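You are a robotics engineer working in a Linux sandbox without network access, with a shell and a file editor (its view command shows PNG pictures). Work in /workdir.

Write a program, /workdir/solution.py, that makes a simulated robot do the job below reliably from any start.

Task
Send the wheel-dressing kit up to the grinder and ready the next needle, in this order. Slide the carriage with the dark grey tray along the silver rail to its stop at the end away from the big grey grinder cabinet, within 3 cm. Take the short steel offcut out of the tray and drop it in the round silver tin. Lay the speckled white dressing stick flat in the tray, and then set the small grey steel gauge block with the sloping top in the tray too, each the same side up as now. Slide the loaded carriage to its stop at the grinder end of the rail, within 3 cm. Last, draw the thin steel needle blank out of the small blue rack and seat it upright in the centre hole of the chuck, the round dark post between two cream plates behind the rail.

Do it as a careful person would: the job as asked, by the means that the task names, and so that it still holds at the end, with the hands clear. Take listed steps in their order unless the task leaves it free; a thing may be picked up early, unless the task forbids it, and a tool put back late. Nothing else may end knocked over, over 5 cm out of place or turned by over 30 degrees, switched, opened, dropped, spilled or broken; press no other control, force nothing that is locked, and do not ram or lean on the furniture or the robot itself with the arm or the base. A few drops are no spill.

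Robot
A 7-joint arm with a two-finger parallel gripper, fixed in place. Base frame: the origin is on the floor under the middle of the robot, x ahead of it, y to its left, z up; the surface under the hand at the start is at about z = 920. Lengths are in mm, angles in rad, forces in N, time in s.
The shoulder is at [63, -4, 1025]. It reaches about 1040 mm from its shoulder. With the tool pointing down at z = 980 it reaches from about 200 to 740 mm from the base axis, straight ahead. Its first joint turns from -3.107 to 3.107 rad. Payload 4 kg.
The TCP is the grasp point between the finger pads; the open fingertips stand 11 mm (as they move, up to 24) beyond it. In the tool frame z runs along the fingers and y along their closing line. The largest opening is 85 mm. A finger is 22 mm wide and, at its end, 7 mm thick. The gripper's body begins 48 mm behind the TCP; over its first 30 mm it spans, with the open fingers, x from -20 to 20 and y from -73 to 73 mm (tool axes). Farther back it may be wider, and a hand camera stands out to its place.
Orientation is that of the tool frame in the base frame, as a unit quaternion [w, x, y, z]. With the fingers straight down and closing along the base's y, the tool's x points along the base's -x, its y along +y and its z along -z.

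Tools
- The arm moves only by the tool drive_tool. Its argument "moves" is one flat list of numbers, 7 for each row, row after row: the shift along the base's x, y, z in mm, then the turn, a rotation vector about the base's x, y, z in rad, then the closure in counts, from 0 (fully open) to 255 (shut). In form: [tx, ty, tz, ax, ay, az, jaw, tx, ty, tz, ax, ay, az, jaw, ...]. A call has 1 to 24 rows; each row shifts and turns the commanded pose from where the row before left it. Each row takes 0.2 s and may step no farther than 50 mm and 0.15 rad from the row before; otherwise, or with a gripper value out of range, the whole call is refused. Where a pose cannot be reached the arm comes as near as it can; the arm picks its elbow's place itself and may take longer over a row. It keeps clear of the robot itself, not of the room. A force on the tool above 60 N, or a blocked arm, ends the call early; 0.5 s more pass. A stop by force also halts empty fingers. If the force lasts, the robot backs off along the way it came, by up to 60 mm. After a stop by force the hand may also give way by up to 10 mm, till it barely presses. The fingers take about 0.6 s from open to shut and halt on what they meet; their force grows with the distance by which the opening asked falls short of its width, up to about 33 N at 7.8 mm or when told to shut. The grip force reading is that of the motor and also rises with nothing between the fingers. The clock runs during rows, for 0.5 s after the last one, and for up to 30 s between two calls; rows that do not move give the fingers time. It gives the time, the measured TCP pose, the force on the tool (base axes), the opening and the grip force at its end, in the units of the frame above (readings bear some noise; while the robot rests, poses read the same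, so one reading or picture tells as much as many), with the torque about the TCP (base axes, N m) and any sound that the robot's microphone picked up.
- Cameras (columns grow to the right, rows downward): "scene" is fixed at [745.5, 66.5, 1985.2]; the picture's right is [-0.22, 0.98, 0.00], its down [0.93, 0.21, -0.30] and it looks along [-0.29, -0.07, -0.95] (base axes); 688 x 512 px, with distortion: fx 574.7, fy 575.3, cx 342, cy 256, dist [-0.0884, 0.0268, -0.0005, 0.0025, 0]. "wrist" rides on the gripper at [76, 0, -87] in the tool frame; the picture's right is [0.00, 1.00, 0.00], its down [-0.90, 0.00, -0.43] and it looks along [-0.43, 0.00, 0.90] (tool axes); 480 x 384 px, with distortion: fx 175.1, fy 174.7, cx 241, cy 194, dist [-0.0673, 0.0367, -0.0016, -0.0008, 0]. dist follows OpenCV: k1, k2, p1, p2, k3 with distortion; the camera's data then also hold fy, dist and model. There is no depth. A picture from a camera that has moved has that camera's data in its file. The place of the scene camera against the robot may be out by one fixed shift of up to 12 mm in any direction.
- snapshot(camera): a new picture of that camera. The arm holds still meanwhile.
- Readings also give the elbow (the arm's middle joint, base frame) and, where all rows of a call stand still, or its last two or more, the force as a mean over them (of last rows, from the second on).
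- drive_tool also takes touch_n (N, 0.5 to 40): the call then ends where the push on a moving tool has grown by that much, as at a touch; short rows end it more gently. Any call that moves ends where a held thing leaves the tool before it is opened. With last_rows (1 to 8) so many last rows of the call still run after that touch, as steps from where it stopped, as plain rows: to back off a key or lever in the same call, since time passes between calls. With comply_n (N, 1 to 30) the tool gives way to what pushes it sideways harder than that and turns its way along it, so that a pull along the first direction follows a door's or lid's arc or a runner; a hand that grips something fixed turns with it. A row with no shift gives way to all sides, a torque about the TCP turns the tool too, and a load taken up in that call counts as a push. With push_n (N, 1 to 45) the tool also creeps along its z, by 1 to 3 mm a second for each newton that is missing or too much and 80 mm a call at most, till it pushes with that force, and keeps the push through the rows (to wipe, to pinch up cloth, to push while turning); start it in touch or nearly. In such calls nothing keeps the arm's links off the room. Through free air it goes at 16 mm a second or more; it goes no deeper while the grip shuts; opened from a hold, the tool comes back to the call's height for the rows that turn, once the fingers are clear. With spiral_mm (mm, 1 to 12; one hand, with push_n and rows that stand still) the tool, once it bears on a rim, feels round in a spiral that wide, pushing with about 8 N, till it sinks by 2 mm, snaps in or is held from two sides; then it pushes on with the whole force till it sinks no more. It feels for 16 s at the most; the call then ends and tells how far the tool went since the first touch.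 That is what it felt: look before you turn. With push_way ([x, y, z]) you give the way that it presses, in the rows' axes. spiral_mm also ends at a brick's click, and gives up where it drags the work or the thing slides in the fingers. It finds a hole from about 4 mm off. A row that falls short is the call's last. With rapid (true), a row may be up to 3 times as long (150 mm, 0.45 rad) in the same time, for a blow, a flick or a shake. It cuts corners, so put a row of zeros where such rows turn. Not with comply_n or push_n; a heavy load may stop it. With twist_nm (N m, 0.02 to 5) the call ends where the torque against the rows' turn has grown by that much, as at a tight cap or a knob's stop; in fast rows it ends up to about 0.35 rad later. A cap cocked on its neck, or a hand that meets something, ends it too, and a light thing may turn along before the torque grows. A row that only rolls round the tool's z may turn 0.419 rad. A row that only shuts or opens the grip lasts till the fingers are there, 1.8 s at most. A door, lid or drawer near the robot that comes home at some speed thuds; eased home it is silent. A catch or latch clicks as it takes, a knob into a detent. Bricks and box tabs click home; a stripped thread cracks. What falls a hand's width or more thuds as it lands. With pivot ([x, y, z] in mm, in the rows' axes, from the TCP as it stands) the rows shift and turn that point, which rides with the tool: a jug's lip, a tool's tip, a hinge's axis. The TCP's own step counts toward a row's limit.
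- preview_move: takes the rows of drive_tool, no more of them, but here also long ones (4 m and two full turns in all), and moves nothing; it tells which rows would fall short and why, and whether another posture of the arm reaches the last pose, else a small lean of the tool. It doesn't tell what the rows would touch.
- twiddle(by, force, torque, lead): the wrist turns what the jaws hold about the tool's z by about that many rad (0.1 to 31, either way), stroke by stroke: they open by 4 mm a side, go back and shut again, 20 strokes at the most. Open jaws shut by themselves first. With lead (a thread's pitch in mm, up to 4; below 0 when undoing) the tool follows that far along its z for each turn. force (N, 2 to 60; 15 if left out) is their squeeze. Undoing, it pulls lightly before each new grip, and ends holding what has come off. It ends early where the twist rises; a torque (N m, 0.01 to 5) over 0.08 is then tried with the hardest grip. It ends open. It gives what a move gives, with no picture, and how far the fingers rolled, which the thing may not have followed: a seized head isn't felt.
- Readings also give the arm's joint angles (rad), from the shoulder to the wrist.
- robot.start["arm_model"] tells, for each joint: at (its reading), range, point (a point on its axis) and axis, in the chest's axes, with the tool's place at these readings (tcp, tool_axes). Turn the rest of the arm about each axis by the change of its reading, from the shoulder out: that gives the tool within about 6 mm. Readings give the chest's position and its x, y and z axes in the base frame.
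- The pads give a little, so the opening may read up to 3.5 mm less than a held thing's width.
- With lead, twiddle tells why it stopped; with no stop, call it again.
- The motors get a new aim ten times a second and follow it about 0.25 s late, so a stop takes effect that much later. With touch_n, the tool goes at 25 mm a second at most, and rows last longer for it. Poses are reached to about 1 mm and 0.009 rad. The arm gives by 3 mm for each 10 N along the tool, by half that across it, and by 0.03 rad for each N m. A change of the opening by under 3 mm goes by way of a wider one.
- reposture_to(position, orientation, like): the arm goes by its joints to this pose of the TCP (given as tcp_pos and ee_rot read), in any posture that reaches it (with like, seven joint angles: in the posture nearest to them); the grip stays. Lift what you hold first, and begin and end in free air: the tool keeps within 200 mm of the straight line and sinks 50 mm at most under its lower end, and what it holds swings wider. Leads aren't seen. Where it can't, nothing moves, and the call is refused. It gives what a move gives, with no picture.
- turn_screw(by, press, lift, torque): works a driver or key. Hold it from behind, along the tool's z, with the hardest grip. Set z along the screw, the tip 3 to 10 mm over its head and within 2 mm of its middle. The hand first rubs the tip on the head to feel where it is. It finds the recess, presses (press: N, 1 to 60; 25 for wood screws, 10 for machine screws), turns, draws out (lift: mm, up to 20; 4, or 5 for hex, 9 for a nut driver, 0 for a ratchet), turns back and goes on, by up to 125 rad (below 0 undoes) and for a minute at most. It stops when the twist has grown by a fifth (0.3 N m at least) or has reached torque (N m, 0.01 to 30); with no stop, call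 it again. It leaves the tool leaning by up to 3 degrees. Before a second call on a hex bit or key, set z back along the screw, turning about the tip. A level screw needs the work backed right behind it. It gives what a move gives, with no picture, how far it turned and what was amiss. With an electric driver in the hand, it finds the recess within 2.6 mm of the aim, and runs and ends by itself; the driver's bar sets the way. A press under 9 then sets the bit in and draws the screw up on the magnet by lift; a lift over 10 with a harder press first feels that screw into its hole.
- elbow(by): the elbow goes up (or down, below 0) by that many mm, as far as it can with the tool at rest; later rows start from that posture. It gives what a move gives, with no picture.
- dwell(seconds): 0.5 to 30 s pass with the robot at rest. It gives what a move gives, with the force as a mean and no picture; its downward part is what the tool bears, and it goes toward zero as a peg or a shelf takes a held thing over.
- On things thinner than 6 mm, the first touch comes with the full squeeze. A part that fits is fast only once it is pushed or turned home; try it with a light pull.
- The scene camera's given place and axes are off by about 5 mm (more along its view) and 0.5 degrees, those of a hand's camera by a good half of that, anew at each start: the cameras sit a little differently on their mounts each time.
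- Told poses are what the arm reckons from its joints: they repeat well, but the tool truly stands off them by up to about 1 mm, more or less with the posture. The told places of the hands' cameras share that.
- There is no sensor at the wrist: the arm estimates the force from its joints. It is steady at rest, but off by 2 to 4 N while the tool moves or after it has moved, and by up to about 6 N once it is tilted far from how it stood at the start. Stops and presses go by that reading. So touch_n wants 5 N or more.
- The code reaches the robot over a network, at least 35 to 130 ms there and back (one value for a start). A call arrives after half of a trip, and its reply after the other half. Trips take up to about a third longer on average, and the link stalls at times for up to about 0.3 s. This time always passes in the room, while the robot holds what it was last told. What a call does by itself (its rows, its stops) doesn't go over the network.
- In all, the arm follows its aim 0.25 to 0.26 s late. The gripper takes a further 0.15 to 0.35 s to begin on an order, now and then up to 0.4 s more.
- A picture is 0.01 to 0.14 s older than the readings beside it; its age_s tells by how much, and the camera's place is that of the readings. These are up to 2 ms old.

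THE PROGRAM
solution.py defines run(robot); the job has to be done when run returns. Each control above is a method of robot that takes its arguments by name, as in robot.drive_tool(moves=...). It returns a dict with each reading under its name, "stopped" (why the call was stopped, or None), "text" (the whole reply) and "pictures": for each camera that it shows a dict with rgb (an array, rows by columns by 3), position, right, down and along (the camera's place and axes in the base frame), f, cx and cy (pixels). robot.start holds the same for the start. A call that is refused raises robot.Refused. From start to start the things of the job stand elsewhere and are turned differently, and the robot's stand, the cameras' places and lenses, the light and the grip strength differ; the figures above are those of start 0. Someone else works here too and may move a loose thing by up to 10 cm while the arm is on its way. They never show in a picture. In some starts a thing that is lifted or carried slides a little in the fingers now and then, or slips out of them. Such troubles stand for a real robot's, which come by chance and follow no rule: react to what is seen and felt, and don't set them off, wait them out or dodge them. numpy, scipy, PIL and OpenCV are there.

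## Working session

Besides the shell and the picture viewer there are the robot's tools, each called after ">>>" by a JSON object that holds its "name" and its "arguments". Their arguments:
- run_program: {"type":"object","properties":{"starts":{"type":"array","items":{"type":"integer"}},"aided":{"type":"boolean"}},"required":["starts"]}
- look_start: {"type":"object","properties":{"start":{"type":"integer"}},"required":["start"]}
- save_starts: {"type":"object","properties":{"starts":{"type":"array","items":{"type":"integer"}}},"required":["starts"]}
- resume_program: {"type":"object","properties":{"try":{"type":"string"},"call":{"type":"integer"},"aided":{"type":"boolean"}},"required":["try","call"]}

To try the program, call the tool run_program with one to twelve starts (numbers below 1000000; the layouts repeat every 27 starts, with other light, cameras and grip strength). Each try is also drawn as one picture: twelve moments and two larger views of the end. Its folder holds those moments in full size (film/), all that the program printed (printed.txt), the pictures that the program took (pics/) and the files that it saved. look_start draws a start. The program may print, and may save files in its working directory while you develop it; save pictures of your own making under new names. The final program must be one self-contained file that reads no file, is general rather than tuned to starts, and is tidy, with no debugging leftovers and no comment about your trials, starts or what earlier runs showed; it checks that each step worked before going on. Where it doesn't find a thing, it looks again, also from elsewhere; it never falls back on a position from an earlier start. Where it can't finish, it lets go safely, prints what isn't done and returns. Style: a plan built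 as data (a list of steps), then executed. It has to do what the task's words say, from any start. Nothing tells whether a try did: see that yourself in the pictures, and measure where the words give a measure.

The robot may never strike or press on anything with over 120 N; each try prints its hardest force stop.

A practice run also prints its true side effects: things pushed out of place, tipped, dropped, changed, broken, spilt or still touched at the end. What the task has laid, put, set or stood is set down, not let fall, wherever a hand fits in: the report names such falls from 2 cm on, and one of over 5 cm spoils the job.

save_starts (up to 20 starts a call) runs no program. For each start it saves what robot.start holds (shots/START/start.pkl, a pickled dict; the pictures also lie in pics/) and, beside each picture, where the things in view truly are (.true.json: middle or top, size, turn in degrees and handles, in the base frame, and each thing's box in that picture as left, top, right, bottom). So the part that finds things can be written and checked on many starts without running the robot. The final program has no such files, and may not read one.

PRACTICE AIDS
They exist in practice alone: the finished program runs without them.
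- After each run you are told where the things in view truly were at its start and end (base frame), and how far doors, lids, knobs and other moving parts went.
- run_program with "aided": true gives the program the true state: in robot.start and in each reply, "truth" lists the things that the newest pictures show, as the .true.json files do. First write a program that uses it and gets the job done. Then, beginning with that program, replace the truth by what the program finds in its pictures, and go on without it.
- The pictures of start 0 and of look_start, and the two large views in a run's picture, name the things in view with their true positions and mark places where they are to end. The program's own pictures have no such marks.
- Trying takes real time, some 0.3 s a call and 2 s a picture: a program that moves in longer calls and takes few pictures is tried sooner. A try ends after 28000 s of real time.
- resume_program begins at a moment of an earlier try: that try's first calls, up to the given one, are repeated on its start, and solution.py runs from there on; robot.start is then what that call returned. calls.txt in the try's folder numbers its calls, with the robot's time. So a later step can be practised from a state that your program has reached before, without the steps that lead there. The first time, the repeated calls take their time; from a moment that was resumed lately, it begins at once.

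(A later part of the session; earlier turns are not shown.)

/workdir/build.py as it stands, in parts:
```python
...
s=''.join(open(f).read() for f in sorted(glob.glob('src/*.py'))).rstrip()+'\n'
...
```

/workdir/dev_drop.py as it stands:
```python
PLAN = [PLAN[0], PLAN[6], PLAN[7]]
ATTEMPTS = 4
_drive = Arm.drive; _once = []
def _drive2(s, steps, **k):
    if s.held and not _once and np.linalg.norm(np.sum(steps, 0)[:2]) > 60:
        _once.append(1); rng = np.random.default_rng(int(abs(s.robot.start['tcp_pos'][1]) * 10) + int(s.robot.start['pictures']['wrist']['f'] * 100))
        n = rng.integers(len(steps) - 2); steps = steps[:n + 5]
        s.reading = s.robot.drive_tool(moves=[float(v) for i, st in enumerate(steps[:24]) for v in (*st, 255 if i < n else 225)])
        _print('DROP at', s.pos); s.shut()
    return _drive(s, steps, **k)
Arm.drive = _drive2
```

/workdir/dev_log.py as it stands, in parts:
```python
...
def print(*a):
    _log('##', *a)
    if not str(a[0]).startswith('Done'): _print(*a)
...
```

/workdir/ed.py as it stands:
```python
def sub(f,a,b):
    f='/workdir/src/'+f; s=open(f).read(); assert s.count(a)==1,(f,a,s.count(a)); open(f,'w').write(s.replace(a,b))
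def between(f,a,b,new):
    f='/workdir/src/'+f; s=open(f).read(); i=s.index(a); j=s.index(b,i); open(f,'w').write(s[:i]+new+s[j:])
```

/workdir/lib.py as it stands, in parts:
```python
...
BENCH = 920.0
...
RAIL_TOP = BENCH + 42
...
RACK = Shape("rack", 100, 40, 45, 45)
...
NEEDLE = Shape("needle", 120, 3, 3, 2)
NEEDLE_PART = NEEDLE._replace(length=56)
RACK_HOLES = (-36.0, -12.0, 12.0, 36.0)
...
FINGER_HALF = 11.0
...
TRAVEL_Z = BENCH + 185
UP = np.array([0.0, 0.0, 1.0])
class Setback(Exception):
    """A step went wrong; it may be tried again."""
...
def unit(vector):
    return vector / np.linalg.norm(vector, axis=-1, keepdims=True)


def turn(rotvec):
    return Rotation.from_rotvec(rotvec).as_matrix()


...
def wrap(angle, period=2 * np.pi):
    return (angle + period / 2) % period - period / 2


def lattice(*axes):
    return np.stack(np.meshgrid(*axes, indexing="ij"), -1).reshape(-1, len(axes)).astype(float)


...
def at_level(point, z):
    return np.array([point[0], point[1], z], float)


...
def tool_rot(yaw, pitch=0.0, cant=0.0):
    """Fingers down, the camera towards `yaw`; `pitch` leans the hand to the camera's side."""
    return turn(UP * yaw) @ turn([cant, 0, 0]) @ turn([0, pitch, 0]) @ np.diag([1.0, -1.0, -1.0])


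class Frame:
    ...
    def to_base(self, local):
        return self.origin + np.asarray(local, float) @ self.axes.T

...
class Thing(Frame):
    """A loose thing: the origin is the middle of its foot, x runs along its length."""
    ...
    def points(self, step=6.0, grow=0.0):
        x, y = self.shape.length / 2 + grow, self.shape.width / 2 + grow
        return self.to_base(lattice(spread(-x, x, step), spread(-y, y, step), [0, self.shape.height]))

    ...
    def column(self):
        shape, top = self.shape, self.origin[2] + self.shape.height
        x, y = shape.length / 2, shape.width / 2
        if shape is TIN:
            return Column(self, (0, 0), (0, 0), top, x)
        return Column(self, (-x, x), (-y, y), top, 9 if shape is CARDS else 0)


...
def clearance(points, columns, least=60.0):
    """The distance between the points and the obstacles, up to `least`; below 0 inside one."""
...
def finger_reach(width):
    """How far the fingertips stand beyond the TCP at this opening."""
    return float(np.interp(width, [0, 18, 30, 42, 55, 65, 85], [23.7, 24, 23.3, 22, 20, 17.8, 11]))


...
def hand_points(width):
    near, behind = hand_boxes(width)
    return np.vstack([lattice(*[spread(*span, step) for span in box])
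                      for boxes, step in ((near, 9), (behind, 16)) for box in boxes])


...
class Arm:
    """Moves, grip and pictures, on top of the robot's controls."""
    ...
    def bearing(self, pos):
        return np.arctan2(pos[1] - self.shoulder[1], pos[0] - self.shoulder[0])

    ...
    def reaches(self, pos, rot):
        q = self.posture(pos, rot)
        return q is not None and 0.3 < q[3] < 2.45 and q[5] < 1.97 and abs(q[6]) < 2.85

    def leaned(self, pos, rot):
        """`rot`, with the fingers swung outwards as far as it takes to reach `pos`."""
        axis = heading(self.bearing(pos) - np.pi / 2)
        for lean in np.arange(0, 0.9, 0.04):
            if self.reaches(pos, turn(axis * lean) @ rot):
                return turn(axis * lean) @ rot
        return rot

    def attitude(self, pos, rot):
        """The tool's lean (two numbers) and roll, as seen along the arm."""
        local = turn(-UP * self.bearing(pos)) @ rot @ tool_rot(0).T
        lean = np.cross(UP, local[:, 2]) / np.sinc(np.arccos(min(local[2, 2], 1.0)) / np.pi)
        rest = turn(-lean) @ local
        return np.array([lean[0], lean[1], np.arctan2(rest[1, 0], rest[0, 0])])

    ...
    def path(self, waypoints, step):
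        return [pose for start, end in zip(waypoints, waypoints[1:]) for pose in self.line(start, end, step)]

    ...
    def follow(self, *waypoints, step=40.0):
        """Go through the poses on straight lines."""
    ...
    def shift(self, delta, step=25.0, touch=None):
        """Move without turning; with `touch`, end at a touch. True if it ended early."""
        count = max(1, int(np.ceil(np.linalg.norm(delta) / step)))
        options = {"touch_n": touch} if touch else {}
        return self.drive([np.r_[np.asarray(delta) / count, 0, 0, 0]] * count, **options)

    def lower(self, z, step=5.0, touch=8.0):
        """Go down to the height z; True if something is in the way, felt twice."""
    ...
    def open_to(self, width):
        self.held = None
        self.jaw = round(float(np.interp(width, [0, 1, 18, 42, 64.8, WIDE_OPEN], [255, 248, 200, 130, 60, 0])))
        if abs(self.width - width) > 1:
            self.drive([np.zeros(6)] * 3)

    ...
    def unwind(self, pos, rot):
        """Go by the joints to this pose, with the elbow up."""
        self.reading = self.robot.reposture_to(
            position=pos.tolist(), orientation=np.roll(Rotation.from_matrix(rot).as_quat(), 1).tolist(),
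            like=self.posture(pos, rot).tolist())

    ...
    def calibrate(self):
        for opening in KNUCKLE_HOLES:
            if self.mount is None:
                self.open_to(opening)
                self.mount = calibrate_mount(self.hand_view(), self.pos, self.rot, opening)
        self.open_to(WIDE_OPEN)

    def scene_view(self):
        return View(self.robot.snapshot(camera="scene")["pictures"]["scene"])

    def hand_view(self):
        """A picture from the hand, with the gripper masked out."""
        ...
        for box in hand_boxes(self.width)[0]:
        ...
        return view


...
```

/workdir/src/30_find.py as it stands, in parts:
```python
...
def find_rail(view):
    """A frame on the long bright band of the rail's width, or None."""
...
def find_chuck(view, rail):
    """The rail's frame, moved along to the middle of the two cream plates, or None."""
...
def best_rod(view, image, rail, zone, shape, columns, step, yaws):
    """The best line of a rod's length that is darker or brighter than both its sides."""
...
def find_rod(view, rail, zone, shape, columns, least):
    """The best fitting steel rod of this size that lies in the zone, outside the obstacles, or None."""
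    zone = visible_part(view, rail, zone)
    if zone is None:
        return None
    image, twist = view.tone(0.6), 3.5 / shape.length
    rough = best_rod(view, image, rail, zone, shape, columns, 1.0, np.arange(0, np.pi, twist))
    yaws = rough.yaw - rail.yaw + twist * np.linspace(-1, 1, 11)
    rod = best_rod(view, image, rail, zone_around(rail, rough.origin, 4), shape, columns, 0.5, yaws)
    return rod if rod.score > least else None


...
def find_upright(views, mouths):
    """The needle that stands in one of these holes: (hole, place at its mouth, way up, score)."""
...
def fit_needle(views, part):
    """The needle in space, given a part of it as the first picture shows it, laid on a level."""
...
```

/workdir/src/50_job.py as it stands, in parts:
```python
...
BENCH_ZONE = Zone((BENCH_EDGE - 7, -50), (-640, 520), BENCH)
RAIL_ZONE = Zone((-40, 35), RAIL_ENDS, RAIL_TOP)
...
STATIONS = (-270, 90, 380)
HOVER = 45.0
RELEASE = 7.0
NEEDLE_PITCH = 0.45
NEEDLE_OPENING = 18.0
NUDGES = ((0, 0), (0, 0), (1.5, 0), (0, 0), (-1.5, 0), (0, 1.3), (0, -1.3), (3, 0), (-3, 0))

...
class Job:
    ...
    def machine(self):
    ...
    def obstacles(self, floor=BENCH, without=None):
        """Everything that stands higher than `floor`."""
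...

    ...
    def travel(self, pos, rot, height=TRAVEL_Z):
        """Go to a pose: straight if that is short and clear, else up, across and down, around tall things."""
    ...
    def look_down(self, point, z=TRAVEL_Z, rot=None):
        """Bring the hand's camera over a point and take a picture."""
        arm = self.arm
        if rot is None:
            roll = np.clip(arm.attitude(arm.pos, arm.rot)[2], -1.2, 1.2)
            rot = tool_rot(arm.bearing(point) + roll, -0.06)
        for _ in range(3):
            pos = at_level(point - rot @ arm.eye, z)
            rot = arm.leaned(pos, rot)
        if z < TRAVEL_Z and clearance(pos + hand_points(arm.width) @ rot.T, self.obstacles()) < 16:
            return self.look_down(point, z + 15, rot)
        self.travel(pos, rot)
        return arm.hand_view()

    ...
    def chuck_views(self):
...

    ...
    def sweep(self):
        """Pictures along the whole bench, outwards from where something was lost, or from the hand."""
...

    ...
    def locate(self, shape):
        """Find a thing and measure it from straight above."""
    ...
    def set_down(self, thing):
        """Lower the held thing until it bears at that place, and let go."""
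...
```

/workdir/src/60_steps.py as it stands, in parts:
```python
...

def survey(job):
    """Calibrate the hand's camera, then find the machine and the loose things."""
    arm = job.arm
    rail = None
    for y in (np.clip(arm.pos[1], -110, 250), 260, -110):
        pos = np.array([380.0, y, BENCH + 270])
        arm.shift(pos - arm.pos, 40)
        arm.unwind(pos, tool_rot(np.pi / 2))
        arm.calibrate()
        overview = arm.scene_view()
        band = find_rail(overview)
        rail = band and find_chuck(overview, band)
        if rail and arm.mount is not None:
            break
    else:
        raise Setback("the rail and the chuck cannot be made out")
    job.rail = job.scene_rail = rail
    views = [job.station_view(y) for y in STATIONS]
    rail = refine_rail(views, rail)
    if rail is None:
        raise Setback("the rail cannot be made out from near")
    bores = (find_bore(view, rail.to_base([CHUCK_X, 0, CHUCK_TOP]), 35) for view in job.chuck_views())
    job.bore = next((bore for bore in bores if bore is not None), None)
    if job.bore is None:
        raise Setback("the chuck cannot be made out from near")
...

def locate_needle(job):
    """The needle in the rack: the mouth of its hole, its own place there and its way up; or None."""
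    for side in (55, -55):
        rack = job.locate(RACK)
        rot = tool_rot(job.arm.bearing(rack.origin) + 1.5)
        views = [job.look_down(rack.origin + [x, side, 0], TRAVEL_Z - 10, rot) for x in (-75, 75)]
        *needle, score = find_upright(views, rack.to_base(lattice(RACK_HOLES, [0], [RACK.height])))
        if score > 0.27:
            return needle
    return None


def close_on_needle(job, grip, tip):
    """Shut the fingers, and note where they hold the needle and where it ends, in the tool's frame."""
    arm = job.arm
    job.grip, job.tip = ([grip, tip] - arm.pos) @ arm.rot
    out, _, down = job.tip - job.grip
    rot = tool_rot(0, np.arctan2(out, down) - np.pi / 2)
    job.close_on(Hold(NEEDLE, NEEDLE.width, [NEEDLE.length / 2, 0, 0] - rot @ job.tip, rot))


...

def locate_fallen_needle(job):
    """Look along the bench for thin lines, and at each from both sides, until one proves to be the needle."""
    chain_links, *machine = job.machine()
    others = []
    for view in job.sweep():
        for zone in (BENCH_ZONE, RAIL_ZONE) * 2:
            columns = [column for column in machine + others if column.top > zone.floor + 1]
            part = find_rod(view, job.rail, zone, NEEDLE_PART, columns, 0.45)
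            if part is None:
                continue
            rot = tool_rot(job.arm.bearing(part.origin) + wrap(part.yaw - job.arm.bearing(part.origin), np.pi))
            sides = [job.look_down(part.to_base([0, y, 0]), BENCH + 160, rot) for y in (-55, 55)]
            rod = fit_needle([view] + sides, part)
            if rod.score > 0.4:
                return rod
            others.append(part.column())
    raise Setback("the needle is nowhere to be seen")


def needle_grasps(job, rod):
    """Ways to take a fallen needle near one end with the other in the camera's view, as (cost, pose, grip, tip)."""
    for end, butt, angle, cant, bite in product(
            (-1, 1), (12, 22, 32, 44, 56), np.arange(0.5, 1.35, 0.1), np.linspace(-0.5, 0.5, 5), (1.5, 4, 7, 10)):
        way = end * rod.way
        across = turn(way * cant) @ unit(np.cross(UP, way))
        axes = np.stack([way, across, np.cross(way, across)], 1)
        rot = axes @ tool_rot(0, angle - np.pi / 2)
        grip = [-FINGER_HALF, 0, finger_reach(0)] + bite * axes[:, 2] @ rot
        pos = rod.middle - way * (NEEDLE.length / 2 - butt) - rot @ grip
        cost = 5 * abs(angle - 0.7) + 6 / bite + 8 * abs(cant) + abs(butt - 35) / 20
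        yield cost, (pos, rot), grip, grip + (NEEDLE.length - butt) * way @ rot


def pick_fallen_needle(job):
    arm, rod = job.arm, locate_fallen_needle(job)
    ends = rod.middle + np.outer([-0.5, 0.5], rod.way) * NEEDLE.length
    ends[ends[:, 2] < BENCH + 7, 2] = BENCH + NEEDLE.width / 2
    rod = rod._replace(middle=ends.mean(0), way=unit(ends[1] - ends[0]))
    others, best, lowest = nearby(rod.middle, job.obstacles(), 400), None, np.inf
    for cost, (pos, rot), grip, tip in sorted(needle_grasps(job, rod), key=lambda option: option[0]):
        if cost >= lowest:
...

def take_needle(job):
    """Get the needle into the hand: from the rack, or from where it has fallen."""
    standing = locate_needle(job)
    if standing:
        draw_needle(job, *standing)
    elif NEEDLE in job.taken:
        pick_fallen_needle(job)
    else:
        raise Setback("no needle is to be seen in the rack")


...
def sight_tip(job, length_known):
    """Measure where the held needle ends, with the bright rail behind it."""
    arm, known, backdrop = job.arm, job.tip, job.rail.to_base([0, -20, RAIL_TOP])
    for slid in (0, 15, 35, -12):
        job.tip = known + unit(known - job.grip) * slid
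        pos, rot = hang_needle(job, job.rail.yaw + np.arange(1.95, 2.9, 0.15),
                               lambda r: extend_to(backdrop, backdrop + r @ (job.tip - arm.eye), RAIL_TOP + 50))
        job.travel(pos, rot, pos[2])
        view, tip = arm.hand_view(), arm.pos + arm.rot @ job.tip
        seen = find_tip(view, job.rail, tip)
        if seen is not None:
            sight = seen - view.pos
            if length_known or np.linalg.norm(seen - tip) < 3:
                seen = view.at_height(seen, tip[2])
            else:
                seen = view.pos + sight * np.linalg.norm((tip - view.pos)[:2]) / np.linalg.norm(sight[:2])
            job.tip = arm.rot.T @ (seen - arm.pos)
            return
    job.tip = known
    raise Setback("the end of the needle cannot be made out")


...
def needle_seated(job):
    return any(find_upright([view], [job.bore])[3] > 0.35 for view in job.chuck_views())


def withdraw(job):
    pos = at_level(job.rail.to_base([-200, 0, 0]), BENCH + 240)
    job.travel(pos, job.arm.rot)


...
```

```bash
cd /workdir && cat > e1.py <<'E'
from ed import *
between('60_steps.py','def survey(job):','    job.rail = job.scene_rail = rail','''def views_along(arm, band):
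    """Pictures from the hand, high beside the rail."""
    for y in (160, 240, 80, 0):
        pos = band.to_base([-55, y, BENCH + 250])
        arm.follow((pos, arm.leaned(pos, tool_rot(band.yaw + 2.0, 0.2))))
        yield arm.hand_view()


def find_machine(arm):
    """Calibrate the hand's camera and find the rail's frame roughly; also gives the fixed camera's picture."""
    for y in (np.clip(arm.pos[1], -110, 250), 260, -110):
        pos = np.array([380.0, y, BENCH + 270])
        arm.shift(pos - arm.pos, 40)
        arm.unwind(pos, tool_rot(np.pi / 2))
        arm.calibrate()
        overview = arm.scene_view()
        band = find_rail(overview)
        if band and arm.mount is not None:
            for view in chain([overview], views_along(arm, band)):
                rail = find_chuck(view, band)
                if rail:
                    return rail, overview
    raise Setback("the rail and the chuck cannot be made out")


def survey(job):
    """Measure the machine from near, and find the loose things."""
    rail, overview = find_machine(job.arm)
''')
# lines along the rail
sub('30_find.py','''    rough = best_rod(view, image, rail, zone, shape, columns, 1.0, np.arange(0, np.pi, twist))
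''','''    off_edges = 0.15 * (zone.floor == RAIL_TOP)
    yaws = np.arange(off_edges - np.pi / 2, np.pi / 2 - off_edges, twist)
    rough = best_rod(view, image, rail, zone, shape, columns, 1.0, yaws)
''')
sub('50_job.py','''        if z < TRAVEL_Z and clearance(pos + hand_points(arm.width) @ rot.T, self.obstacles()) < 16:
            return self.look_down(point, z + 15, rot)
''','''        if clearance(pos + hand_points(arm.width) @ rot.T, self.obstacles()) < 16:
            if z < TRAVEL_Z:
                return self.look_down(point, z + 15, rot)
            return self.look_down(point + unit(self.rail.to_base(REST) - pos) * 15, z, rot)
''')
sub('50_job.py','"""Bring the hand\'s camera over a point and take a picture."""','"""Bring the hand\'s camera over a point, or as near as there is room, and take a picture."""')
sub('50_job.py','HOVER = 45.0\n','REST = (-200, 0, BENCH + 240)\nHOVER = 45.0\n')
sub('50_job.py','NEEDLE_PITCH = 0.45\n','NEEDLE_PITCH = 0.45\nLYING_PITCH = 0.7\n')
sub('60_steps.py','''    pos = at_level(job.rail.to_base([-200, 0, 0]), BENCH + 240)
    job.travel(pos, job.arm.rot)
''','''    job.travel(job.rail.to_base(REST), job.arm.rot)
''')
between('60_steps.py','def locate_needle(job):','def close_on_needle','''def locate_needle(job):
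    """The needle in the rack: the mouth of its hole, its own place there and its way up; or None."""
    for side in (55, 85):
        rack = job.locate(RACK)
        rot = tool_rot(job.arm.bearing(rack.origin) + 1.5)
        views = [job.look_down(rack.origin + [x, side, 0], TRAVEL_Z - 10, rot) for x in (-75, 0, 75)]
        *needle, score = find_upright(views, rack.to_base(lattice(RACK_HOLES, [0], [RACK.height])))
        if score > 0.33:
            return needle
    return None


''')
between('60_steps.py','def locate_fallen_needle(job):','def take_needle','''def locate_fallen_needle(job):
    """Look along the bench for thin lines, and at each from several sides, until one proves to be the needle."""
    chain_links, *hidden = job.machine()
    for view in job.sweep():
        for _ in range(3):
            parts = [find_rod(view, job.rail, zone, NEEDLE_PART, [c for c in hidden if c.top > zone.floor + 1], 0.55)
                     for zone in (BENCH_ZONE, RAIL_ZONE)]
            part = max(filter(None, parts), key=lambda thing: thing.score, default=None)
            if part is None:
                break
            rot = tool_rot(job.arm.bearing(part.origin) + wrap(part.yaw - job.arm.bearing(part.origin), np.pi))
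            sides = [job.look_down(part.to_base([0, y, 0]), BENCH + 160, rot) for y in (-55, 0, 55)]
            rod = fit_needle([view] + sides, part)
            if rod.score > 0.45:
                return rod
            hidden.append(part.column())
    raise Setback("the needle is nowhere to be seen")


def needle_grasps(rod, pitches, butts, cants, bites):
    """Ways to take a lying needle `butt` from one end, as (cost, position, attitude, grip, tip)."""
    for end, pitch, butt, cant, bite in product((-1, 1), pitches, butts, cants, bites):
        way = end * rod.way
        across = turn(way * cant) @ unit(np.cross(UP, way))
        axes = np.stack([way, across, np.cross(way, across)], 1)
        rot = axes @ tool_rot(0, pitch - np.pi / 2)
        corner = [-FINGER_HALF * (pitch < 1.5), 0, finger_reach(0)]
        grip = rod.middle - way * (NEEDLE.length / 2 - butt)
        pos = grip - bite * axes[:, 2] - rot @ corner
        cost = 3 * np.arccos(-rot[2, 2]) + 10 / bite + 4 * abs(cant) + abs(butt - butts[0]) / 20
        yield cost, pos, rot, grip, rod.middle + way * NEEDLE.length / 2


def lift_needle(job, options):
    """Take the needle by the best of these grasps; False if there is no room for any."""
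    arm, others, best, lowest = job.arm, job.obstacles(without=NEEDLE), None, np.inf
    for cost, pos, rot, grip, tip in sorted(options, key=lambda option: option[0]):
        if cost >= lowest:
            break
        hand = pos + hand_points(NEEDLE_OPENING) @ rot.T
        if hand[:, 2].min() < BENCH - 1 or not all(arm.reaches(pos + UP * z, rot) for z in (0, HOVER, 2 * HOVER)):
            continue
        cost += (12 - clearance(hand + UP * 8, others, 12)) ** 2 / 12
        if cost < lowest and min(clearance(hand + UP * z, others, 2) for z in (5, HOVER / 2, HOVER)) > 1:
            best, lowest = (pos, rot, grip, tip), cost
    if best is None:
        return False
    pos, rot, grip, tip = best
    arm.open_to(NEEDLE_OPENING)
    job.travel(pos + UP * HOVER, rot)
    if arm.lower(pos[2] + 8) or arm.lower(pos[2] - 6, 1.0, 6) and arm.pos[2] > pos[2] + 6:
        raise Setback("the fingers met something beside the needle")
    close_on_needle(job, grip, tip)
    arm.shift(UP * HOVER, 8)
    return True


def free_place(job):
    """A place for the held needle on the open bench, along the rail."""
    arm, hold, others = job.arm, job.arm.held, job.obstacles()

    def merit(place):
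        pos, rot = place.to_base(hold.pos), place.axes @ hold.rot
        turning = np.linalg.norm(arm.attitude(pos, rot) - arm.attitude(arm.pos, arm.rot))
        room = clearance(place.points(30), others, 100)
        return arm.reaches(pos, rot), room - np.linalg.norm(pos - arm.pos) / 20 - turning

    return max((Thing(NEEDLE, job.rail.to_base([-160, y, BENCH]), job.rail.yaw + side * np.pi / 2)
                for y in range(-350, 251, 25) for side in (-1, 1)), key=merit)


def pick_fallen_needle(job):
    """Take the needle near one end, the other in the camera's view; lay it flat on the open bench first if need be."""
    for _ in range(3):
        rod = locate_fallen_needle(job)
        if rod.middle[2] < BENCH + 7:
            rod = rod._replace(middle=at_level(rod.middle, BENCH + NEEDLE.width / 2), way=unit(at_level(rod.way, 0)))
            if lift_needle(job, needle_grasps(rod, [LYING_PITCH], (35, 25, 15), [0], [1.5])):
                return
        if not lift_needle(job, needle_grasps(rod, np.linspace(0.8, np.pi / 2, 6), (60, 45, 30, 14, 75, 90, 106),
                                              np.linspace(-0.5, 0.5, 5), (1.5, 4, 7, 11))):
            raise Setback("the hand does not fit around the needle")
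        job.set_down(free_place(job))
        job.arm.lost_at = job.things.pop(NEEDLE).origin
    raise Setback("the needle does not come to lie flat and free")


''')
sub('60_steps.py','return any(find_upright([view], [job.bore])[3] > 0.35 for view in job.chuck_views())','return find_upright(list(job.chuck_views()), [job.bore])[3] > 0.33')
sub('60_steps.py','RAIL_TOP + 50))','RAIL_TOP + 42))')
E
python3 e1.py; cat >> dev_log.py <<'E'
_follow = Arm.follow
def _follow2(s, *w, **k):
    j = _J[0]
    if j.rail:
        tall = [c for c in j.machine() if c.top > 1000]
        r = min(clearance(p + hand_points(s.width) @ q.T, tall, 12) for p, q in s.path([(s.pos, s.rot), *w], 25))
        if r < 12: print('TIGHT', round(r, 1), s.pos, w[-1][0])
    return _follow(s, *w, **k)
Arm.follow = _follow2
E
python3 build.py dev_log.py dev_drop.py
```

```text
(no output)
```

>>> {"name": "run_program", "arguments": {"starts": [31,32,33,34,36,38], "aided": true}}

```text
start 31: the program ran to its end; ended at 214 s after 118 calls; force stops 0; side effects: none; picture: runs/018_start31/film.png
truly, at the start (base frame, mm): shuttle carriage middle [583.0, -100.0, 978.0], slid to 250.0 (shut 0.0, open 600.0); steel offcut middle [580.0, -120.0, 986.0], turned 0.0 degrees; scrap tin middle [426.0, -40.0, 945.0], turned 10.0 degrees; white dressing stick middle [307.0, 295.0, 932.0], turned -92.0 degrees; shuttle tray top [581.0, -100.0, 984.0], turned -90.0 degrees; angle gauge block middle [477.0, 345.0, 932.0], turned -85.0 degrees; needle blank middle [366.0, 52.0, 986.0], turned -90.0 degrees; index chuck bore top [685.0, 167.0, 1000.0], turned -90.0 degrees; speed switch middle [165.0, -373.0, 1100.0], turned to 0.0 degrees (shut 0.0, open 90.0); mode switch middle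 [165.0, -373.0, 1000.0], turned to 0.0 degrees (shut 0.0, open 90.0); coolant switch middle [66.0, -336.0, 1100.0], turned to 0.0 degrees (shut 0.0, open 90.0); blue needle rack middle [400.0, 54.0, 942.0], turned 0.0 degrees; needle pallet middle [710.0, -21.0, 1176.0], turned -91.0 degrees; needle pallet middle [711.0, -22.0, 1196.0], turned -90.0 degrees; needle pallet middle [711.0, -23.0, 1155.0], turned -90.0 degrees; needle pallet middle [710.0, -22.0, 1135.0], turned -90.0 degrees
truly, at the end (base frame, mm): shuttle carriage middle [583.0, -100.0, 978.0], slid to 250.0 (shut 0.0, open 600.0); steel offcut middle [580.0, -120.0, 986.0], turned 0.0 degrees; scrap tin middle [426.0, -40.0, 945.0], turned 10.0 degrees; white dressing stick middle [307.0, 295.0, 932.0], turned -92.0 degrees; shuttle tray top [581.0, -100.0, 984.0], turned -90.0 degrees; angle gauge block middle [477.0, 345.0, 932.0], turned -85.0 degrees; needle blank middle [684.0, 167.0, 1059.0], turned 112.0 degrees; index chuck bore top [685.0, 167.0, 1000.0], turned -90.0 degrees; blue needle rack middle [400.0, 54.0, 942.0], turned 0.0 degrees; index chuck middle [685.0, 167.0, 1006.0], turned to 0.0 degrees (shut 0.0, open 240.0); needle pallet middle [710.0, -21.0, 1176.0], turned -91.0 degrees; needle pallet middle [710.0, -22.0, 1135.0], turned -90.0 degrees; needle pallet middle [711.0, -23.0, 1155.0], turned -90.0 degrees; needle pallet middle [711.0, -22.0, 1196.0], turned -90.0 degrees; needle pallet middle [711.0, -21.0, 1114.0], turned -91.0 degrees; needle pallet middle [710.0, -23.0, 1094.0], turned -90.0 degrees
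truly, parts that move: shuttle carriage slides from 0 (shut) to 600 (open) mm: 250 at the start, 250 to 250 on the way, 250 at the end; speed switch turns from 0 (shut) to 90 (open) degrees: 0 at the start, 0 to 0 on the way, 0 at the end; mode switch turns from 0 (shut) to 90 (open) degrees: 0 at the start, 0 to 0 on the way, 0 at the end; coolant switch turns from 0 (shut) to 90 (open) degrees: 0 at the start, 0 to 0 on the way, 0 at the end; index chuck turns from 0 (shut) to 240 (open) degrees: 0 at the start, 0 to 0 on the way, 0 at the end; white index wheel turns from 0 (shut) to 240 (open) degrees: 0 at the start, 0 to 0 on the way, 0 at the end
DROP at [ 448.7  107.6 1079.9]
seat the needle in the chuck: the needle slipped out of the fingers

start 32: the program ran to its end; ended at 228 s after 159 calls; force stops 0; side effects: none; picture: runs/018_start32/film.png
truly, at the start (base frame, mm): shuttle carriage middle [583.0, -100.0, 978.0], slid to 250.0 (shut 0.0, open 600.0); steel offcut middle [580.0, -120.0, 986.0], turned 0.0 degrees; scrap tin middle [400.0, -89.0, 945.0], turned -77.0 degrees; white dressing stick middle [496.0, 375.0, 932.0], turned 99.0 degrees; shuttle tray top [581.0, -100.0, 984.0], turned -90.0 degrees; angle gauge block middle [363.0, 308.0, 932.0], turned -178.0 degrees; needle blank middle [406.0, 98.0, 986.0], turned -90.0 degrees; index chuck bore top [685.0, 167.0, 1000.0], turned -90.0 degrees; blue needle rack middle [440.0, 100.0, 942.0], turned 0.0 degrees; needle pallet middle [710.0, -21.0, 1176.0], turned -90.0 degrees; needle pallet middle [711.0, -22.0, 1196.0], turned -90.0 degrees; needle pallet middle [711.0, -23.0, 1155.0], turned -89.0 degrees; needle pallet middle [710.0, -22.0, 1135.0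], turned -90.0 degrees; needle pallet middle [711.0, -21.0, 1114.0], turned -91.0 degrees; needle pallet middle [710.0, -23.0, 1094.0], turned -90.0 degrees; needle pallet middle [711.0, -22.0, 1073.0], turned -90.0 degrees
truly, at the end (base frame, mm): shuttle carriage middle [583.0, -100.0, 978.0], slid to 250.0 (shut 0.0, open 600.0); steel offcut middle [580.0, -120.0, 986.0], turned 0.0 degrees; scrap tin middle [400.0, -89.0, 945.0], turned -77.0 degrees; white dressing stick middle [496.0, 375.0, 932.0], turned 99.0 degrees; shuttle tray top [581.0, -100.0, 984.0], turned -90.0 degrees; angle gauge block middle [363.0, 308.0, 932.0], turned -178.0 degrees; needle blank middle [425.0, 247.0, 922.0], turned 180.0 degrees; index chuck bore top [685.0, 167.0, 1000.0], turned -90.0 degrees; blue needle rack middle [440.0, 100.0, 942.0], turned 0.0 degrees; index chuck middle [685.0, 167.0, 1006.0], turned to 0.0 degrees (shut 0.0, open 240.0); needle pallet middle [710.0, -21.0, 1176.0], turned -90.0 degrees; needle pallet middle [710.0, -22.0, 1135.0], turned -90.0 degrees; needle pallet middle [711.0, -23.0, 1155.0], turned -89.0 degrees; needle pallet middle [711.0, -22.0, 1196.0], turned -90.0 degrees; needle pallet middle [711.0, -21.0, 1114.0], turned -91.0 degrees; white index wheel middle [654.0, 368.0, 975.0], turned to 0.0 degrees (shut 0.0, open 240.0)
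truly, parts that move: shuttle carriage slides from 0 (shut) to 600 (open) mm: 250 at the start, 250 to 250 on the way, 250 at the end; index chuck turns from 0 (shut) to 240 (open) degrees: 0 at the start, 0 to 0 on the way, 0 at the end; white index wheel turns from 0 (shut) to 240 (open) degrees: 0 at the start, 0 to 0 on the way, 0 at the end
DROP at [ 569.2  187.6 1080.6]
seat the needle in the chuck: the needle slipped out of the fingers
seat the needle in the chuck: the fingers met something beside the needle
seat the needle in the chuck: the fingers met something beside the needle
seat the needle in the chuck: the fingers met something beside the needle
Not done: seat the needle in the chuck; take the hand away

start 33: the program ran to its end; ended at 286 s after 173 calls; force stops 0; side effects: stop key was pressed out of turn; picture: runs/018_start33/film.png
truly, at the start (base frame, mm): shuttle carriage middle [583.0, -150.0, 978.0], slid to 250.0 (shut 0.0, open 600.0); steel offcut middle [580.0, -170.0, 986.0], turned 0.0 degrees; scrap tin middle [351.0, -3.0, 945.0], turned 104.0 degrees; white dressing stick middle [346.0, 313.0, 932.0], turned -160.0 degrees; shuttle tray top [581.0, -150.0, 984.0], turned -90.0 degrees; angle gauge block middle [469.0, 544.0, 932.0], turned 119.0 degrees; needle blank middle [366.0, 109.0, 986.0], turned -90.0 degrees; index chuck bore top [685.0, 117.0, 1000.0], turned -90.0 degrees; blue needle rack middle [400.0, 111.0, 942.0], turned 0.0 degrees; needle pallet middle [710.0, -71.0, 1176.0], turned -90.0 degrees; needle pallet middle [711.0, -72.0, 1196.0], turned -90.0 degrees; needle pallet middle [711.0, -73.0, 1155.0], turned -89.0 degrees; needle pallet middle [710.0, -72.0, 1135.0], turned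 -90.0 degrees; needle pallet middle [711.0, -71.0, 1114.0], turned -91.0 degrees; needle pallet middle [710.0, -73.0, 1094.0], turned -90.0 degrees; needle pallet middle [711.0, -72.0, 1073.0], turned -90.0 degrees
truly, at the end (base frame, mm): shuttle carriage middle [583.0, -150.0, 978.0], slid to 250.0 (shut 0.0, open 600.0); steel offcut middle [580.0, -170.0, 986.0], turned 0.0 degrees; scrap tin middle [351.0, -3.0, 945.0], turned 104.0 degrees; white dressing stick middle [346.0, 313.0, 932.0], turned -160.0 degrees; shuttle tray top [581.0, -150.0, 984.0], turned -90.0 degrees; angle gauge block middle [469.0, 544.0, 932.0], turned 119.0 degrees; needle blank middle [683.0, 118.0, 1059.0], turned -147.0 degrees; index chuck bore top [685.0, 117.0, 1000.0], turned -90.0 degrees; blue needle rack middle [401.0, 111.0, 942.0], turned 0.0 degrees; index chuck middle [685.0, 117.0, 1006.0], turned to 0.0 degrees (shut 0.0, open 240.0); needle pallet middle [710.0, -71.0, 1176.0], turned -90.0 degrees; needle pallet middle [710.0, -72.0, 1135.0], turned -90.0 degrees; needle pallet middle [711.0, -73.0, 1155.0], turned -89.0 degrees; needle pallet middle [711.0, -72.0, 1196.0], turned -90.0 degrees; needle pallet middle [711.0, -71.0, 1114.0], turned -91.0 degrees; needle pallet middle [710.0, -73.0, 1094.0], turned -90.0 degrees
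truly, parts that move: shuttle carriage slides from 0 (shut) to 600 (open) mm: 250 at the start, 250 to 250 on the way, 250 at the end; index chuck turns from 0 (shut) to 240 (open) degrees: 0 at the start, 0 to 0 on the way, 0 at the end; white index wheel turns from 0 (shut) to 240 (open) degrees: 0 at the start, 0 to 0 on the way, 0 at the end
DROP at [ 434.6  120.8 1079.4]
seat the needle in the chuck: the needle slipped out of the fingers
seat the needle in the chuck: the arm did not get where it was sent

start 34: the program ran to its end; ended at 161 s after 94 calls; force stops 0; side effects: none; picture: runs/018_start34/film.png
truly, at the start (base frame, mm): shuttle carriage middle [533.0, -100.0, 978.0], slid to 250.0 (shut 0.0, open 600.0); steel offcut middle [530.0, -120.0, 986.0], turned 0.0 degrees; scrap tin middle [395.0, 33.0, 945.0], turned -84.0 degrees; white dressing stick middle [379.0, 335.0, 932.0], turned 39.0 degrees; shuttle tray top [531.0, -100.0, 984.0], turned -90.0 degrees; angle gauge block middle [283.0, 193.0, 932.0], turned 167.0 degrees; needle blank middle [316.0, 124.0, 986.0], turned -90.0 degrees; index chuck bore top [635.0, 167.0, 1000.0], turned -90.0 degrees; blue needle rack middle [350.0, 126.0, 942.0], turned 0.0 degrees; white index wheel middle [604.0, 368.0, 975.0], turned to 0.0 degrees (shut 0.0, open 240.0); index chuck middle [635.0, 167.0, 1006.0], turned to 0.0 degrees (shut 0.0, open 240.0); needle pallet middle [660.0, -21.0, 1176.0], turned -91.0 degrees; needle pallet middle [661.0, -22.0, 1196.0], turned -90.0 degrees; needle pallet middle [661.0, -23.0, 1155.0], turned -90.0 degrees; needle pallet middle [660.0, -22.0, 1135.0], turned -90.0 degrees; needle pallet middle [661.0, -21.0, 1114.0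], turned -91.0 degrees
truly, at the end (base frame, mm): shuttle carriage middle [533.0, -100.0, 978.0], slid to 250.0 (shut 0.0, open 600.0); steel offcut middle [530.0, -120.0, 986.0], turned 0.0 degrees; scrap tin middle [395.0, 33.0, 945.0], turned -84.0 degrees; white dressing stick middle [379.0, 335.0, 932.0], turned 39.0 degrees; shuttle tray top [531.0, -100.0, 984.0], turned -90.0 degrees; angle gauge block middle [283.0, 193.0, 932.0], turned 167.0 degrees; needle blank middle [637.0, 165.0, 1059.0], turned 104.0 degrees; index chuck bore top [635.0, 167.0, 1000.0], turned -90.0 degrees; blue needle rack middle [350.0, 126.0, 942.0], turned 0.0 degrees; index chuck middle [635.0, 167.0, 1006.0], turned to 0.0 degrees (shut 0.0, open 240.0); needle pallet middle [660.0, -21.0, 1176.0], turned -91.0 degrees; needle pallet middle [660.0, -22.0, 1135.0], turned -90.0 degrees; needle pallet middle [661.0, -23.0, 1155.0], turned -90.0 degrees; needle pallet middle [661.0, -22.0, 1196.0], turned -90.0 degrees; needle pallet middle [661.0, -21.0, 1114.0], turned -91.0 degrees; needle pallet middle [660.0, -23.0, 1094.0], turned -90.0 degrees
truly, parts that move: shuttle carriage slides from 0 (shut) to 600 (open) mm: 250 at the start, 250 to 250 on the way, 250 at the end; white index wheel turns from 0 (shut) to 240 (open) degrees: 0 at the start, 0 to 0 on the way, 0 at the end; index chuck turns from 0 (shut) to 240 (open) degrees: 0 at the start, 0 to 0 on the way, 0 at the end
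DROP at [ 519.7  186.4 1079.7]
seat the needle in the chuck: the needle slipped out of the fingers

start 36: the program ran to its end; ended at 210 s after 132 calls; force stops 0; side effects: none; picture: runs/018_start36/film.png
truly, at the start (base frame, mm): shuttle carriage middle [533.0, -100.0, 978.0], slid to 250.0 (shut 0.0, open 600.0); steel offcut middle [530.0, -120.0, 986.0], turned 0.0 degrees; scrap tin middle [265.0, -173.0, 945.0], turned 16.0 degrees; white dressing stick middle [312.0, 68.0, 932.0], turned -6.0 degrees; shuttle tray top [531.0, -100.0, 984.0], turned -90.0 degrees; angle gauge block middle [388.0, 436.0, 932.0], turned 81.0 degrees; needle blank middle [316.0, 139.0, 986.0], turned -90.0 degrees; index chuck bore top [635.0, 167.0, 1000.0], turned -90.0 degrees; blue needle rack middle [350.0, 141.0, 942.0], turned 0.0 degrees; white index wheel middle [604.0, 368.0, 975.0], turned to 0.0 degrees (shut 0.0, open 240.0); banded card pack middle [352.0, 645.0, 957.0], turned -90.0 degrees; index chuck middle [635.0, 167.0, 1006.0], turned to 0.0 degrees (shut 0.0, open 240.0); card holder middle [350.0, 645.0, 950.0], turned -90.0 degrees
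truly, at the end (base frame, mm): shuttle carriage middle [533.0, -100.0, 978.0], slid to 250.0 (shut 0.0, open 600.0); steel offcut middle [530.0, -120.0, 986.0], turned 0.0 degrees; scrap tin middle [265.0, -173.0, 945.0], turned 16.0 degrees; white dressing stick middle [312.0, 68.0, 932.0], turned -6.0 degrees; shuttle tray top [531.0, -100.0, 984.0], turned -90.0 degrees; angle gauge block middle [388.0, 436.0, 932.0], turned 81.0 degrees; needle blank middle [633.0, 167.0, 1059.0], turned 14.0 degrees; index chuck bore top [635.0, 167.0, 1000.0], turned -90.0 degrees; blue needle rack middle [350.0, 141.0, 942.0], turned 0.0 degrees; index chuck middle [635.0, 167.0, 1006.0], turned to 0.0 degrees (shut 0.0, open 240.0); needle pallet middle [660.0, -21.0, 1176.0], turned -91.0 degrees; needle pallet middle [660.0, -22.0, 1135.0], turned -90.0 degrees; needle pallet middle [661.0, -23.0, 1155.0], turned -90.0 degrees; needle pallet middle [661.0, -22.0, 1196.0], turned -90.0 degrees; needle pallet middle [661.0, -21.0, 1114.0], turned -91.0 degrees; white index wheel middle [604.0, 368.0, 975.0], turned to 0.0 degrees (shut 0.0, open 240.0)
truly, parts that move: shuttle carriage slides from 0 (shut) to 600 (open) mm: 250 at the start, 250 to 250 on the way, 250 at the end; white index wheel turns from 0 (shut) to 240 (open) degrees: 0 at the start, 0 to 0 on the way, 0 at the end; index chuck turns from 0 (shut) to 240 (open) degrees: 0 at the start, 0 to 0 on the way, 0 at the end
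DROP at [ 519.8  187.4 1080.1]
seat the needle in the chuck: the needle slipped out of the fingers
seat the needle in the chuck: the needle slipped out of the fingers

start 38: the program ran to its end; ended at 207 s after 115 calls; force stops 0; side effects: none; picture: runs/018_start38/film.png
truly, at the start (base frame, mm): shuttle carriage middle [583.0, -150.0, 978.0], slid to 250.0 (shut 0.0, open 600.0); steel offcut middle [580.0, -170.0, 986.0], turned 0.0 degrees; scrap tin middle [413.0, -258.0, 945.0], turned 126.0 degrees; white dressing stick middle [374.0, 169.0, 932.0], turned -133.0 degrees; shuttle tray top [581.0, -150.0, 984.0], turned -90.0 degrees; angle gauge block middle [303.0, 317.0, 932.0], turned -73.0 degrees; needle blank middle [334.0, 48.0, 986.0], turned -90.0 degrees; index chuck bore top [685.0, 117.0, 1000.0], turned -90.0 degrees; blue needle rack middle [368.0, 50.0, 942.0], turned 0.0 degrees; needle pallet middle [711.0, -72.0, 1196.0], turned -90.0 degrees; needle pallet middle [710.0, -71.0, 1176.0], turned -91.0 degrees; needle pallet middle [711.0, -73.0, 1155.0], turned -90.0 degrees; needle pallet middle [710.0, -72.0, 1135.0], turned -90.0 degrees; needle pallet middle [711.0, -71.0, 1114.0], turned -91.0 degrees; start button middle [163.0, -428.0, 1220.0], slid to -0.0 (shut 0.0, open 4.0); needle pallet middle [710.0, -73.0, 1094.0], turned -90.0 degrees
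truly, at the end (base frame, mm): shuttle carriage middle [583.0, -150.0, 978.0], slid to 250.0 (shut 0.0, open 600.0); steel offcut middle [580.0, -170.0, 986.0], turned 0.0 degrees; scrap tin middle [413.0, -258.0, 945.0], turned 126.0 degrees; white dressing stick middle [374.0, 169.0, 932.0], turned -133.0 degrees; shuttle tray top [581.0, -150.0, 984.0], turned -90.0 degrees; angle gauge block middle [303.0, 317.0, 932.0], turned -73.0 degrees; needle blank middle [686.0, 119.0, 1059.0], turned -97.0 degrees; index chuck bore top [685.0, 117.0, 1000.0], turned -90.0 degrees; blue needle rack middle [368.0, 50.0, 942.0], turned 0.0 degrees; index chuck middle [685.0, 117.0, 1006.0], turned to 0.0 degrees (shut 0.0, open 240.0); needle pallet middle [710.0, -71.0, 1176.0], turned -91.0 degrees; needle pallet middle [710.0, -72.0, 1135.0], turned -90.0 degrees; needle pallet middle [711.0, -73.0, 1155.0], turned -90.0 degrees; needle pallet middle [711.0, -72.0, 1196.0], turned -90.0 degrees; needle pallet middle [711.0, -71.0, 1114.0], turned -91.0 degrees; white index wheel middle [654.0, 318.0, 975.0], turned to 0.0 degrees (shut 0.0, open 240.0)
truly, parts that move: shuttle carriage slides from 0 (shut) to 600 (open) mm: 250 at the start, 250 to 250 on the way, 250 at the end; start button slides from 0 (shut) to 4 (open) mm: -0 at the start, -0 to -0 on the way, -0 at the end; index chuck turns from 0 (shut) to 240 (open) degrees: 0 at the start, 0 to 0 on the way, 0 at the end; white index wheel turns from 0 (shut) to 240 (open) degrees: 0 at the start, 0 to 0 on the way, 0 at the end
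DROP at [ 399.5   74.1 1080.1]
seat the needle in the chuck: the needle slipped out of the fingers
```

```bash
cd /workdir && grep -n "did not get" runs/018_start33/log.txt; awk '/did not get/{exit} {print}' runs/018_start33/log.txt | tail -22 | sed -E "s/ +/ /g; s/array//g" | cut -c1-220;  awk '/met something/{exit} {print}' runs/018_start32/log.txt | tail -8 | sed -E "s/ +/ /g; s/array//g" | cut -c1-220
```

```text
119:## seat the needle in the chuck: the arm did not get where it was sent
68 drive 6 [ 0. 0. 45.] 255 t 116.3 p [477.7, 126.5, 1018.4] F [2.0, 1.3, -0.7] w 2.9 q3 -0.276 
69 drive 14 [ -52.6 -255.9 1. ] 255 t 119.8 p [424.9, -130.2, 1018.9] F [1.7, 2.2, 1.2] w 2.9 q3 -0.726 
70 snap wrist (' blank', [425.0, -184.0, 1011.0], -2.0, 88)
71 drive 17 [ 0. 0. -81.5] 255 {'touch_n': 8.0} t 124.0 p [424.6, -129.5, 945.4] F [1.6, 1.2, 2.9] w 2.9 q3 -0.719 stopped in row 17: the force on the tool changed by as much 
72 drive 6 [ 0. 0. -6.] 255 {'touch_n': 8.0} t 125.6 p [424.8, -129.4, 945.4] F [2.3, 0.3, 1.9] w 2.9 q3 -0.719 stopped in row 5: the force on the tool changed by as much a
73 drive 3 [0. 0. 0.] 223 t 127.3 p [424.9, -129.4, 945.6] F [2.9, 0.3, 2.1] w 11.2 q3 -0.719 
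74 drive 3 [ 0. 0. 45.] 223 t 128.5 p [424.9, -129.2, 990.7] F [1.4, 1.0, -0.5] w 10.9 q3 -0.74 
75 drive 6 [ 30.5 -113. 114.3] 223 t 130.3 p [455.4, -242.7, 1104.8] F [1.2, 0.8, 0.9] w 10.9 q3 -0.665 
76 snap wrist
 saw needle [ 423.1 -198.6 920. ] 90 0.88 err 
77 drive 24 [-84.2 115.3 0.2] 223 t 137.2 p [371.8, -127.2, 1104.6] F [1.9, 2.0, 1.1] w 10.9 q3 -0.229 
78 drive 2 [-3.5 4.8 0. ] 223 t 138.2 p [368.3, -122.7, 1105.1] F [2.2, 1.3, -0.2] w 10.9 q3 -0.222 
79 drive 2 [ -0.6 0.1 -25.1] 223 t 139.2 p [367.8, -122.9, 1079.4] F [1.5, 0.3, 0.4] w 10.9 q3 -0.222 
80 snap wrist
81 drive 3 [54.9 0.2 0.6] 223 t 140.4 p [423.0, -122.3, 1080.3] F [1.6, 1.8, 2.1] w 10.9 q3 -0.316 
82 snap wrist
83 drive 3 [54.7 -0.4 -0.3] 223 t 141.7 p [477.4, -122.7, 1080.3] F [2.1, 1.6, 2.0] w 10.9 q3 -0.312 
84 snap wrist
 fit_needle Rod(middle=([ 424.08, -185.21, 923.97]), way=([-0. , -1. , -0.03]), score=np.float32(0.9265809)) {'name': 'needle blank', 'centre': [424.0, -184.0, 922.0], 'size': [3.0, 3.0, 120.0], 'yaw': 0.0, 'tilt': 90, '
85 drive 3 [0. 0. 0.] 200 t 145.1 p [477.4, -122.7, 1080.3] F [2.0, 1.7, 1.5] w 17.9 q3 -0.312 
86 drive 24 [-51.3 -94.6 -88. ] 200 t 150.6 p [427.4, -216.1, 993.3] F [2.6, 0.8, 2.1] w 17.9 q3 -1.134 heard: click, click
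87 drive 2 [-2.1 -3.9 -3.7] 200 t 152.4 p [428.4, -214.3, 996.6] F [4.4, -0.9, 1.5] w 17.9 q3 -1.115 stopped in row 2: the arm was blocked (upper arm on somethin
81 drive 3 [55. -1. 0.] 223 t 130.8 p [478.7, 174.3, 1079.9] F [-2.3, 0.5, -0.9] w 10.8 q3 -0.579 
82 snap wrist
 fit_needle Rod(middle=([424.13, 247.84, 922.67]), way=([-0.01, -1. , -0.01]), score=np.float32(0.9035957)) {'name': 'needle blank', 'centre': [425.0, 247.0, 922.0], 'size': [3.0, 3.0, 120.0], 'yaw': 180.0, 'tilt': 90, '
83 drive 3 [0. 0. 0.] 200 t 134.2 p [478.5, 174.2, 1080.0] F [-2.1, 0.8, -1.7] w 18.0 q3 -0.579 
84 drive 8 [-54.6 37.6 -91.3] 200 t 136.4 p [424.5, 211.3, 988.9] F [0.1, 0.2, -2.0] w 18.0 q3 -0.93 
85 drive 8 [ 0. 0. -37.2] 200 {'touch_n': 8.0} t 138.5 p [424.7, 211.5, 952.1] F [-0.1, 0.3, 0.5] w 18.0 q3 -0.911 
86 drive 15 [ 0. 0. -14.4] 200 {'touch_n': 6} t 140.1 p [424.4, 211.6, 950.7] F [-0.4, 1.2, 0.7] w 18.0 q3 -0.902 stopped in row 5: the force on the tool changed by as much a
87 drive 6 [ 0. 0. -6.] 200 {'touch_n': 6} t 141.4 p [424.6, 210.9, 950.9] F [0.0, 1.3, -0.1] w 18.0 q3 -0.906 stopped in row 4: the force on the tool changed by as much a
```

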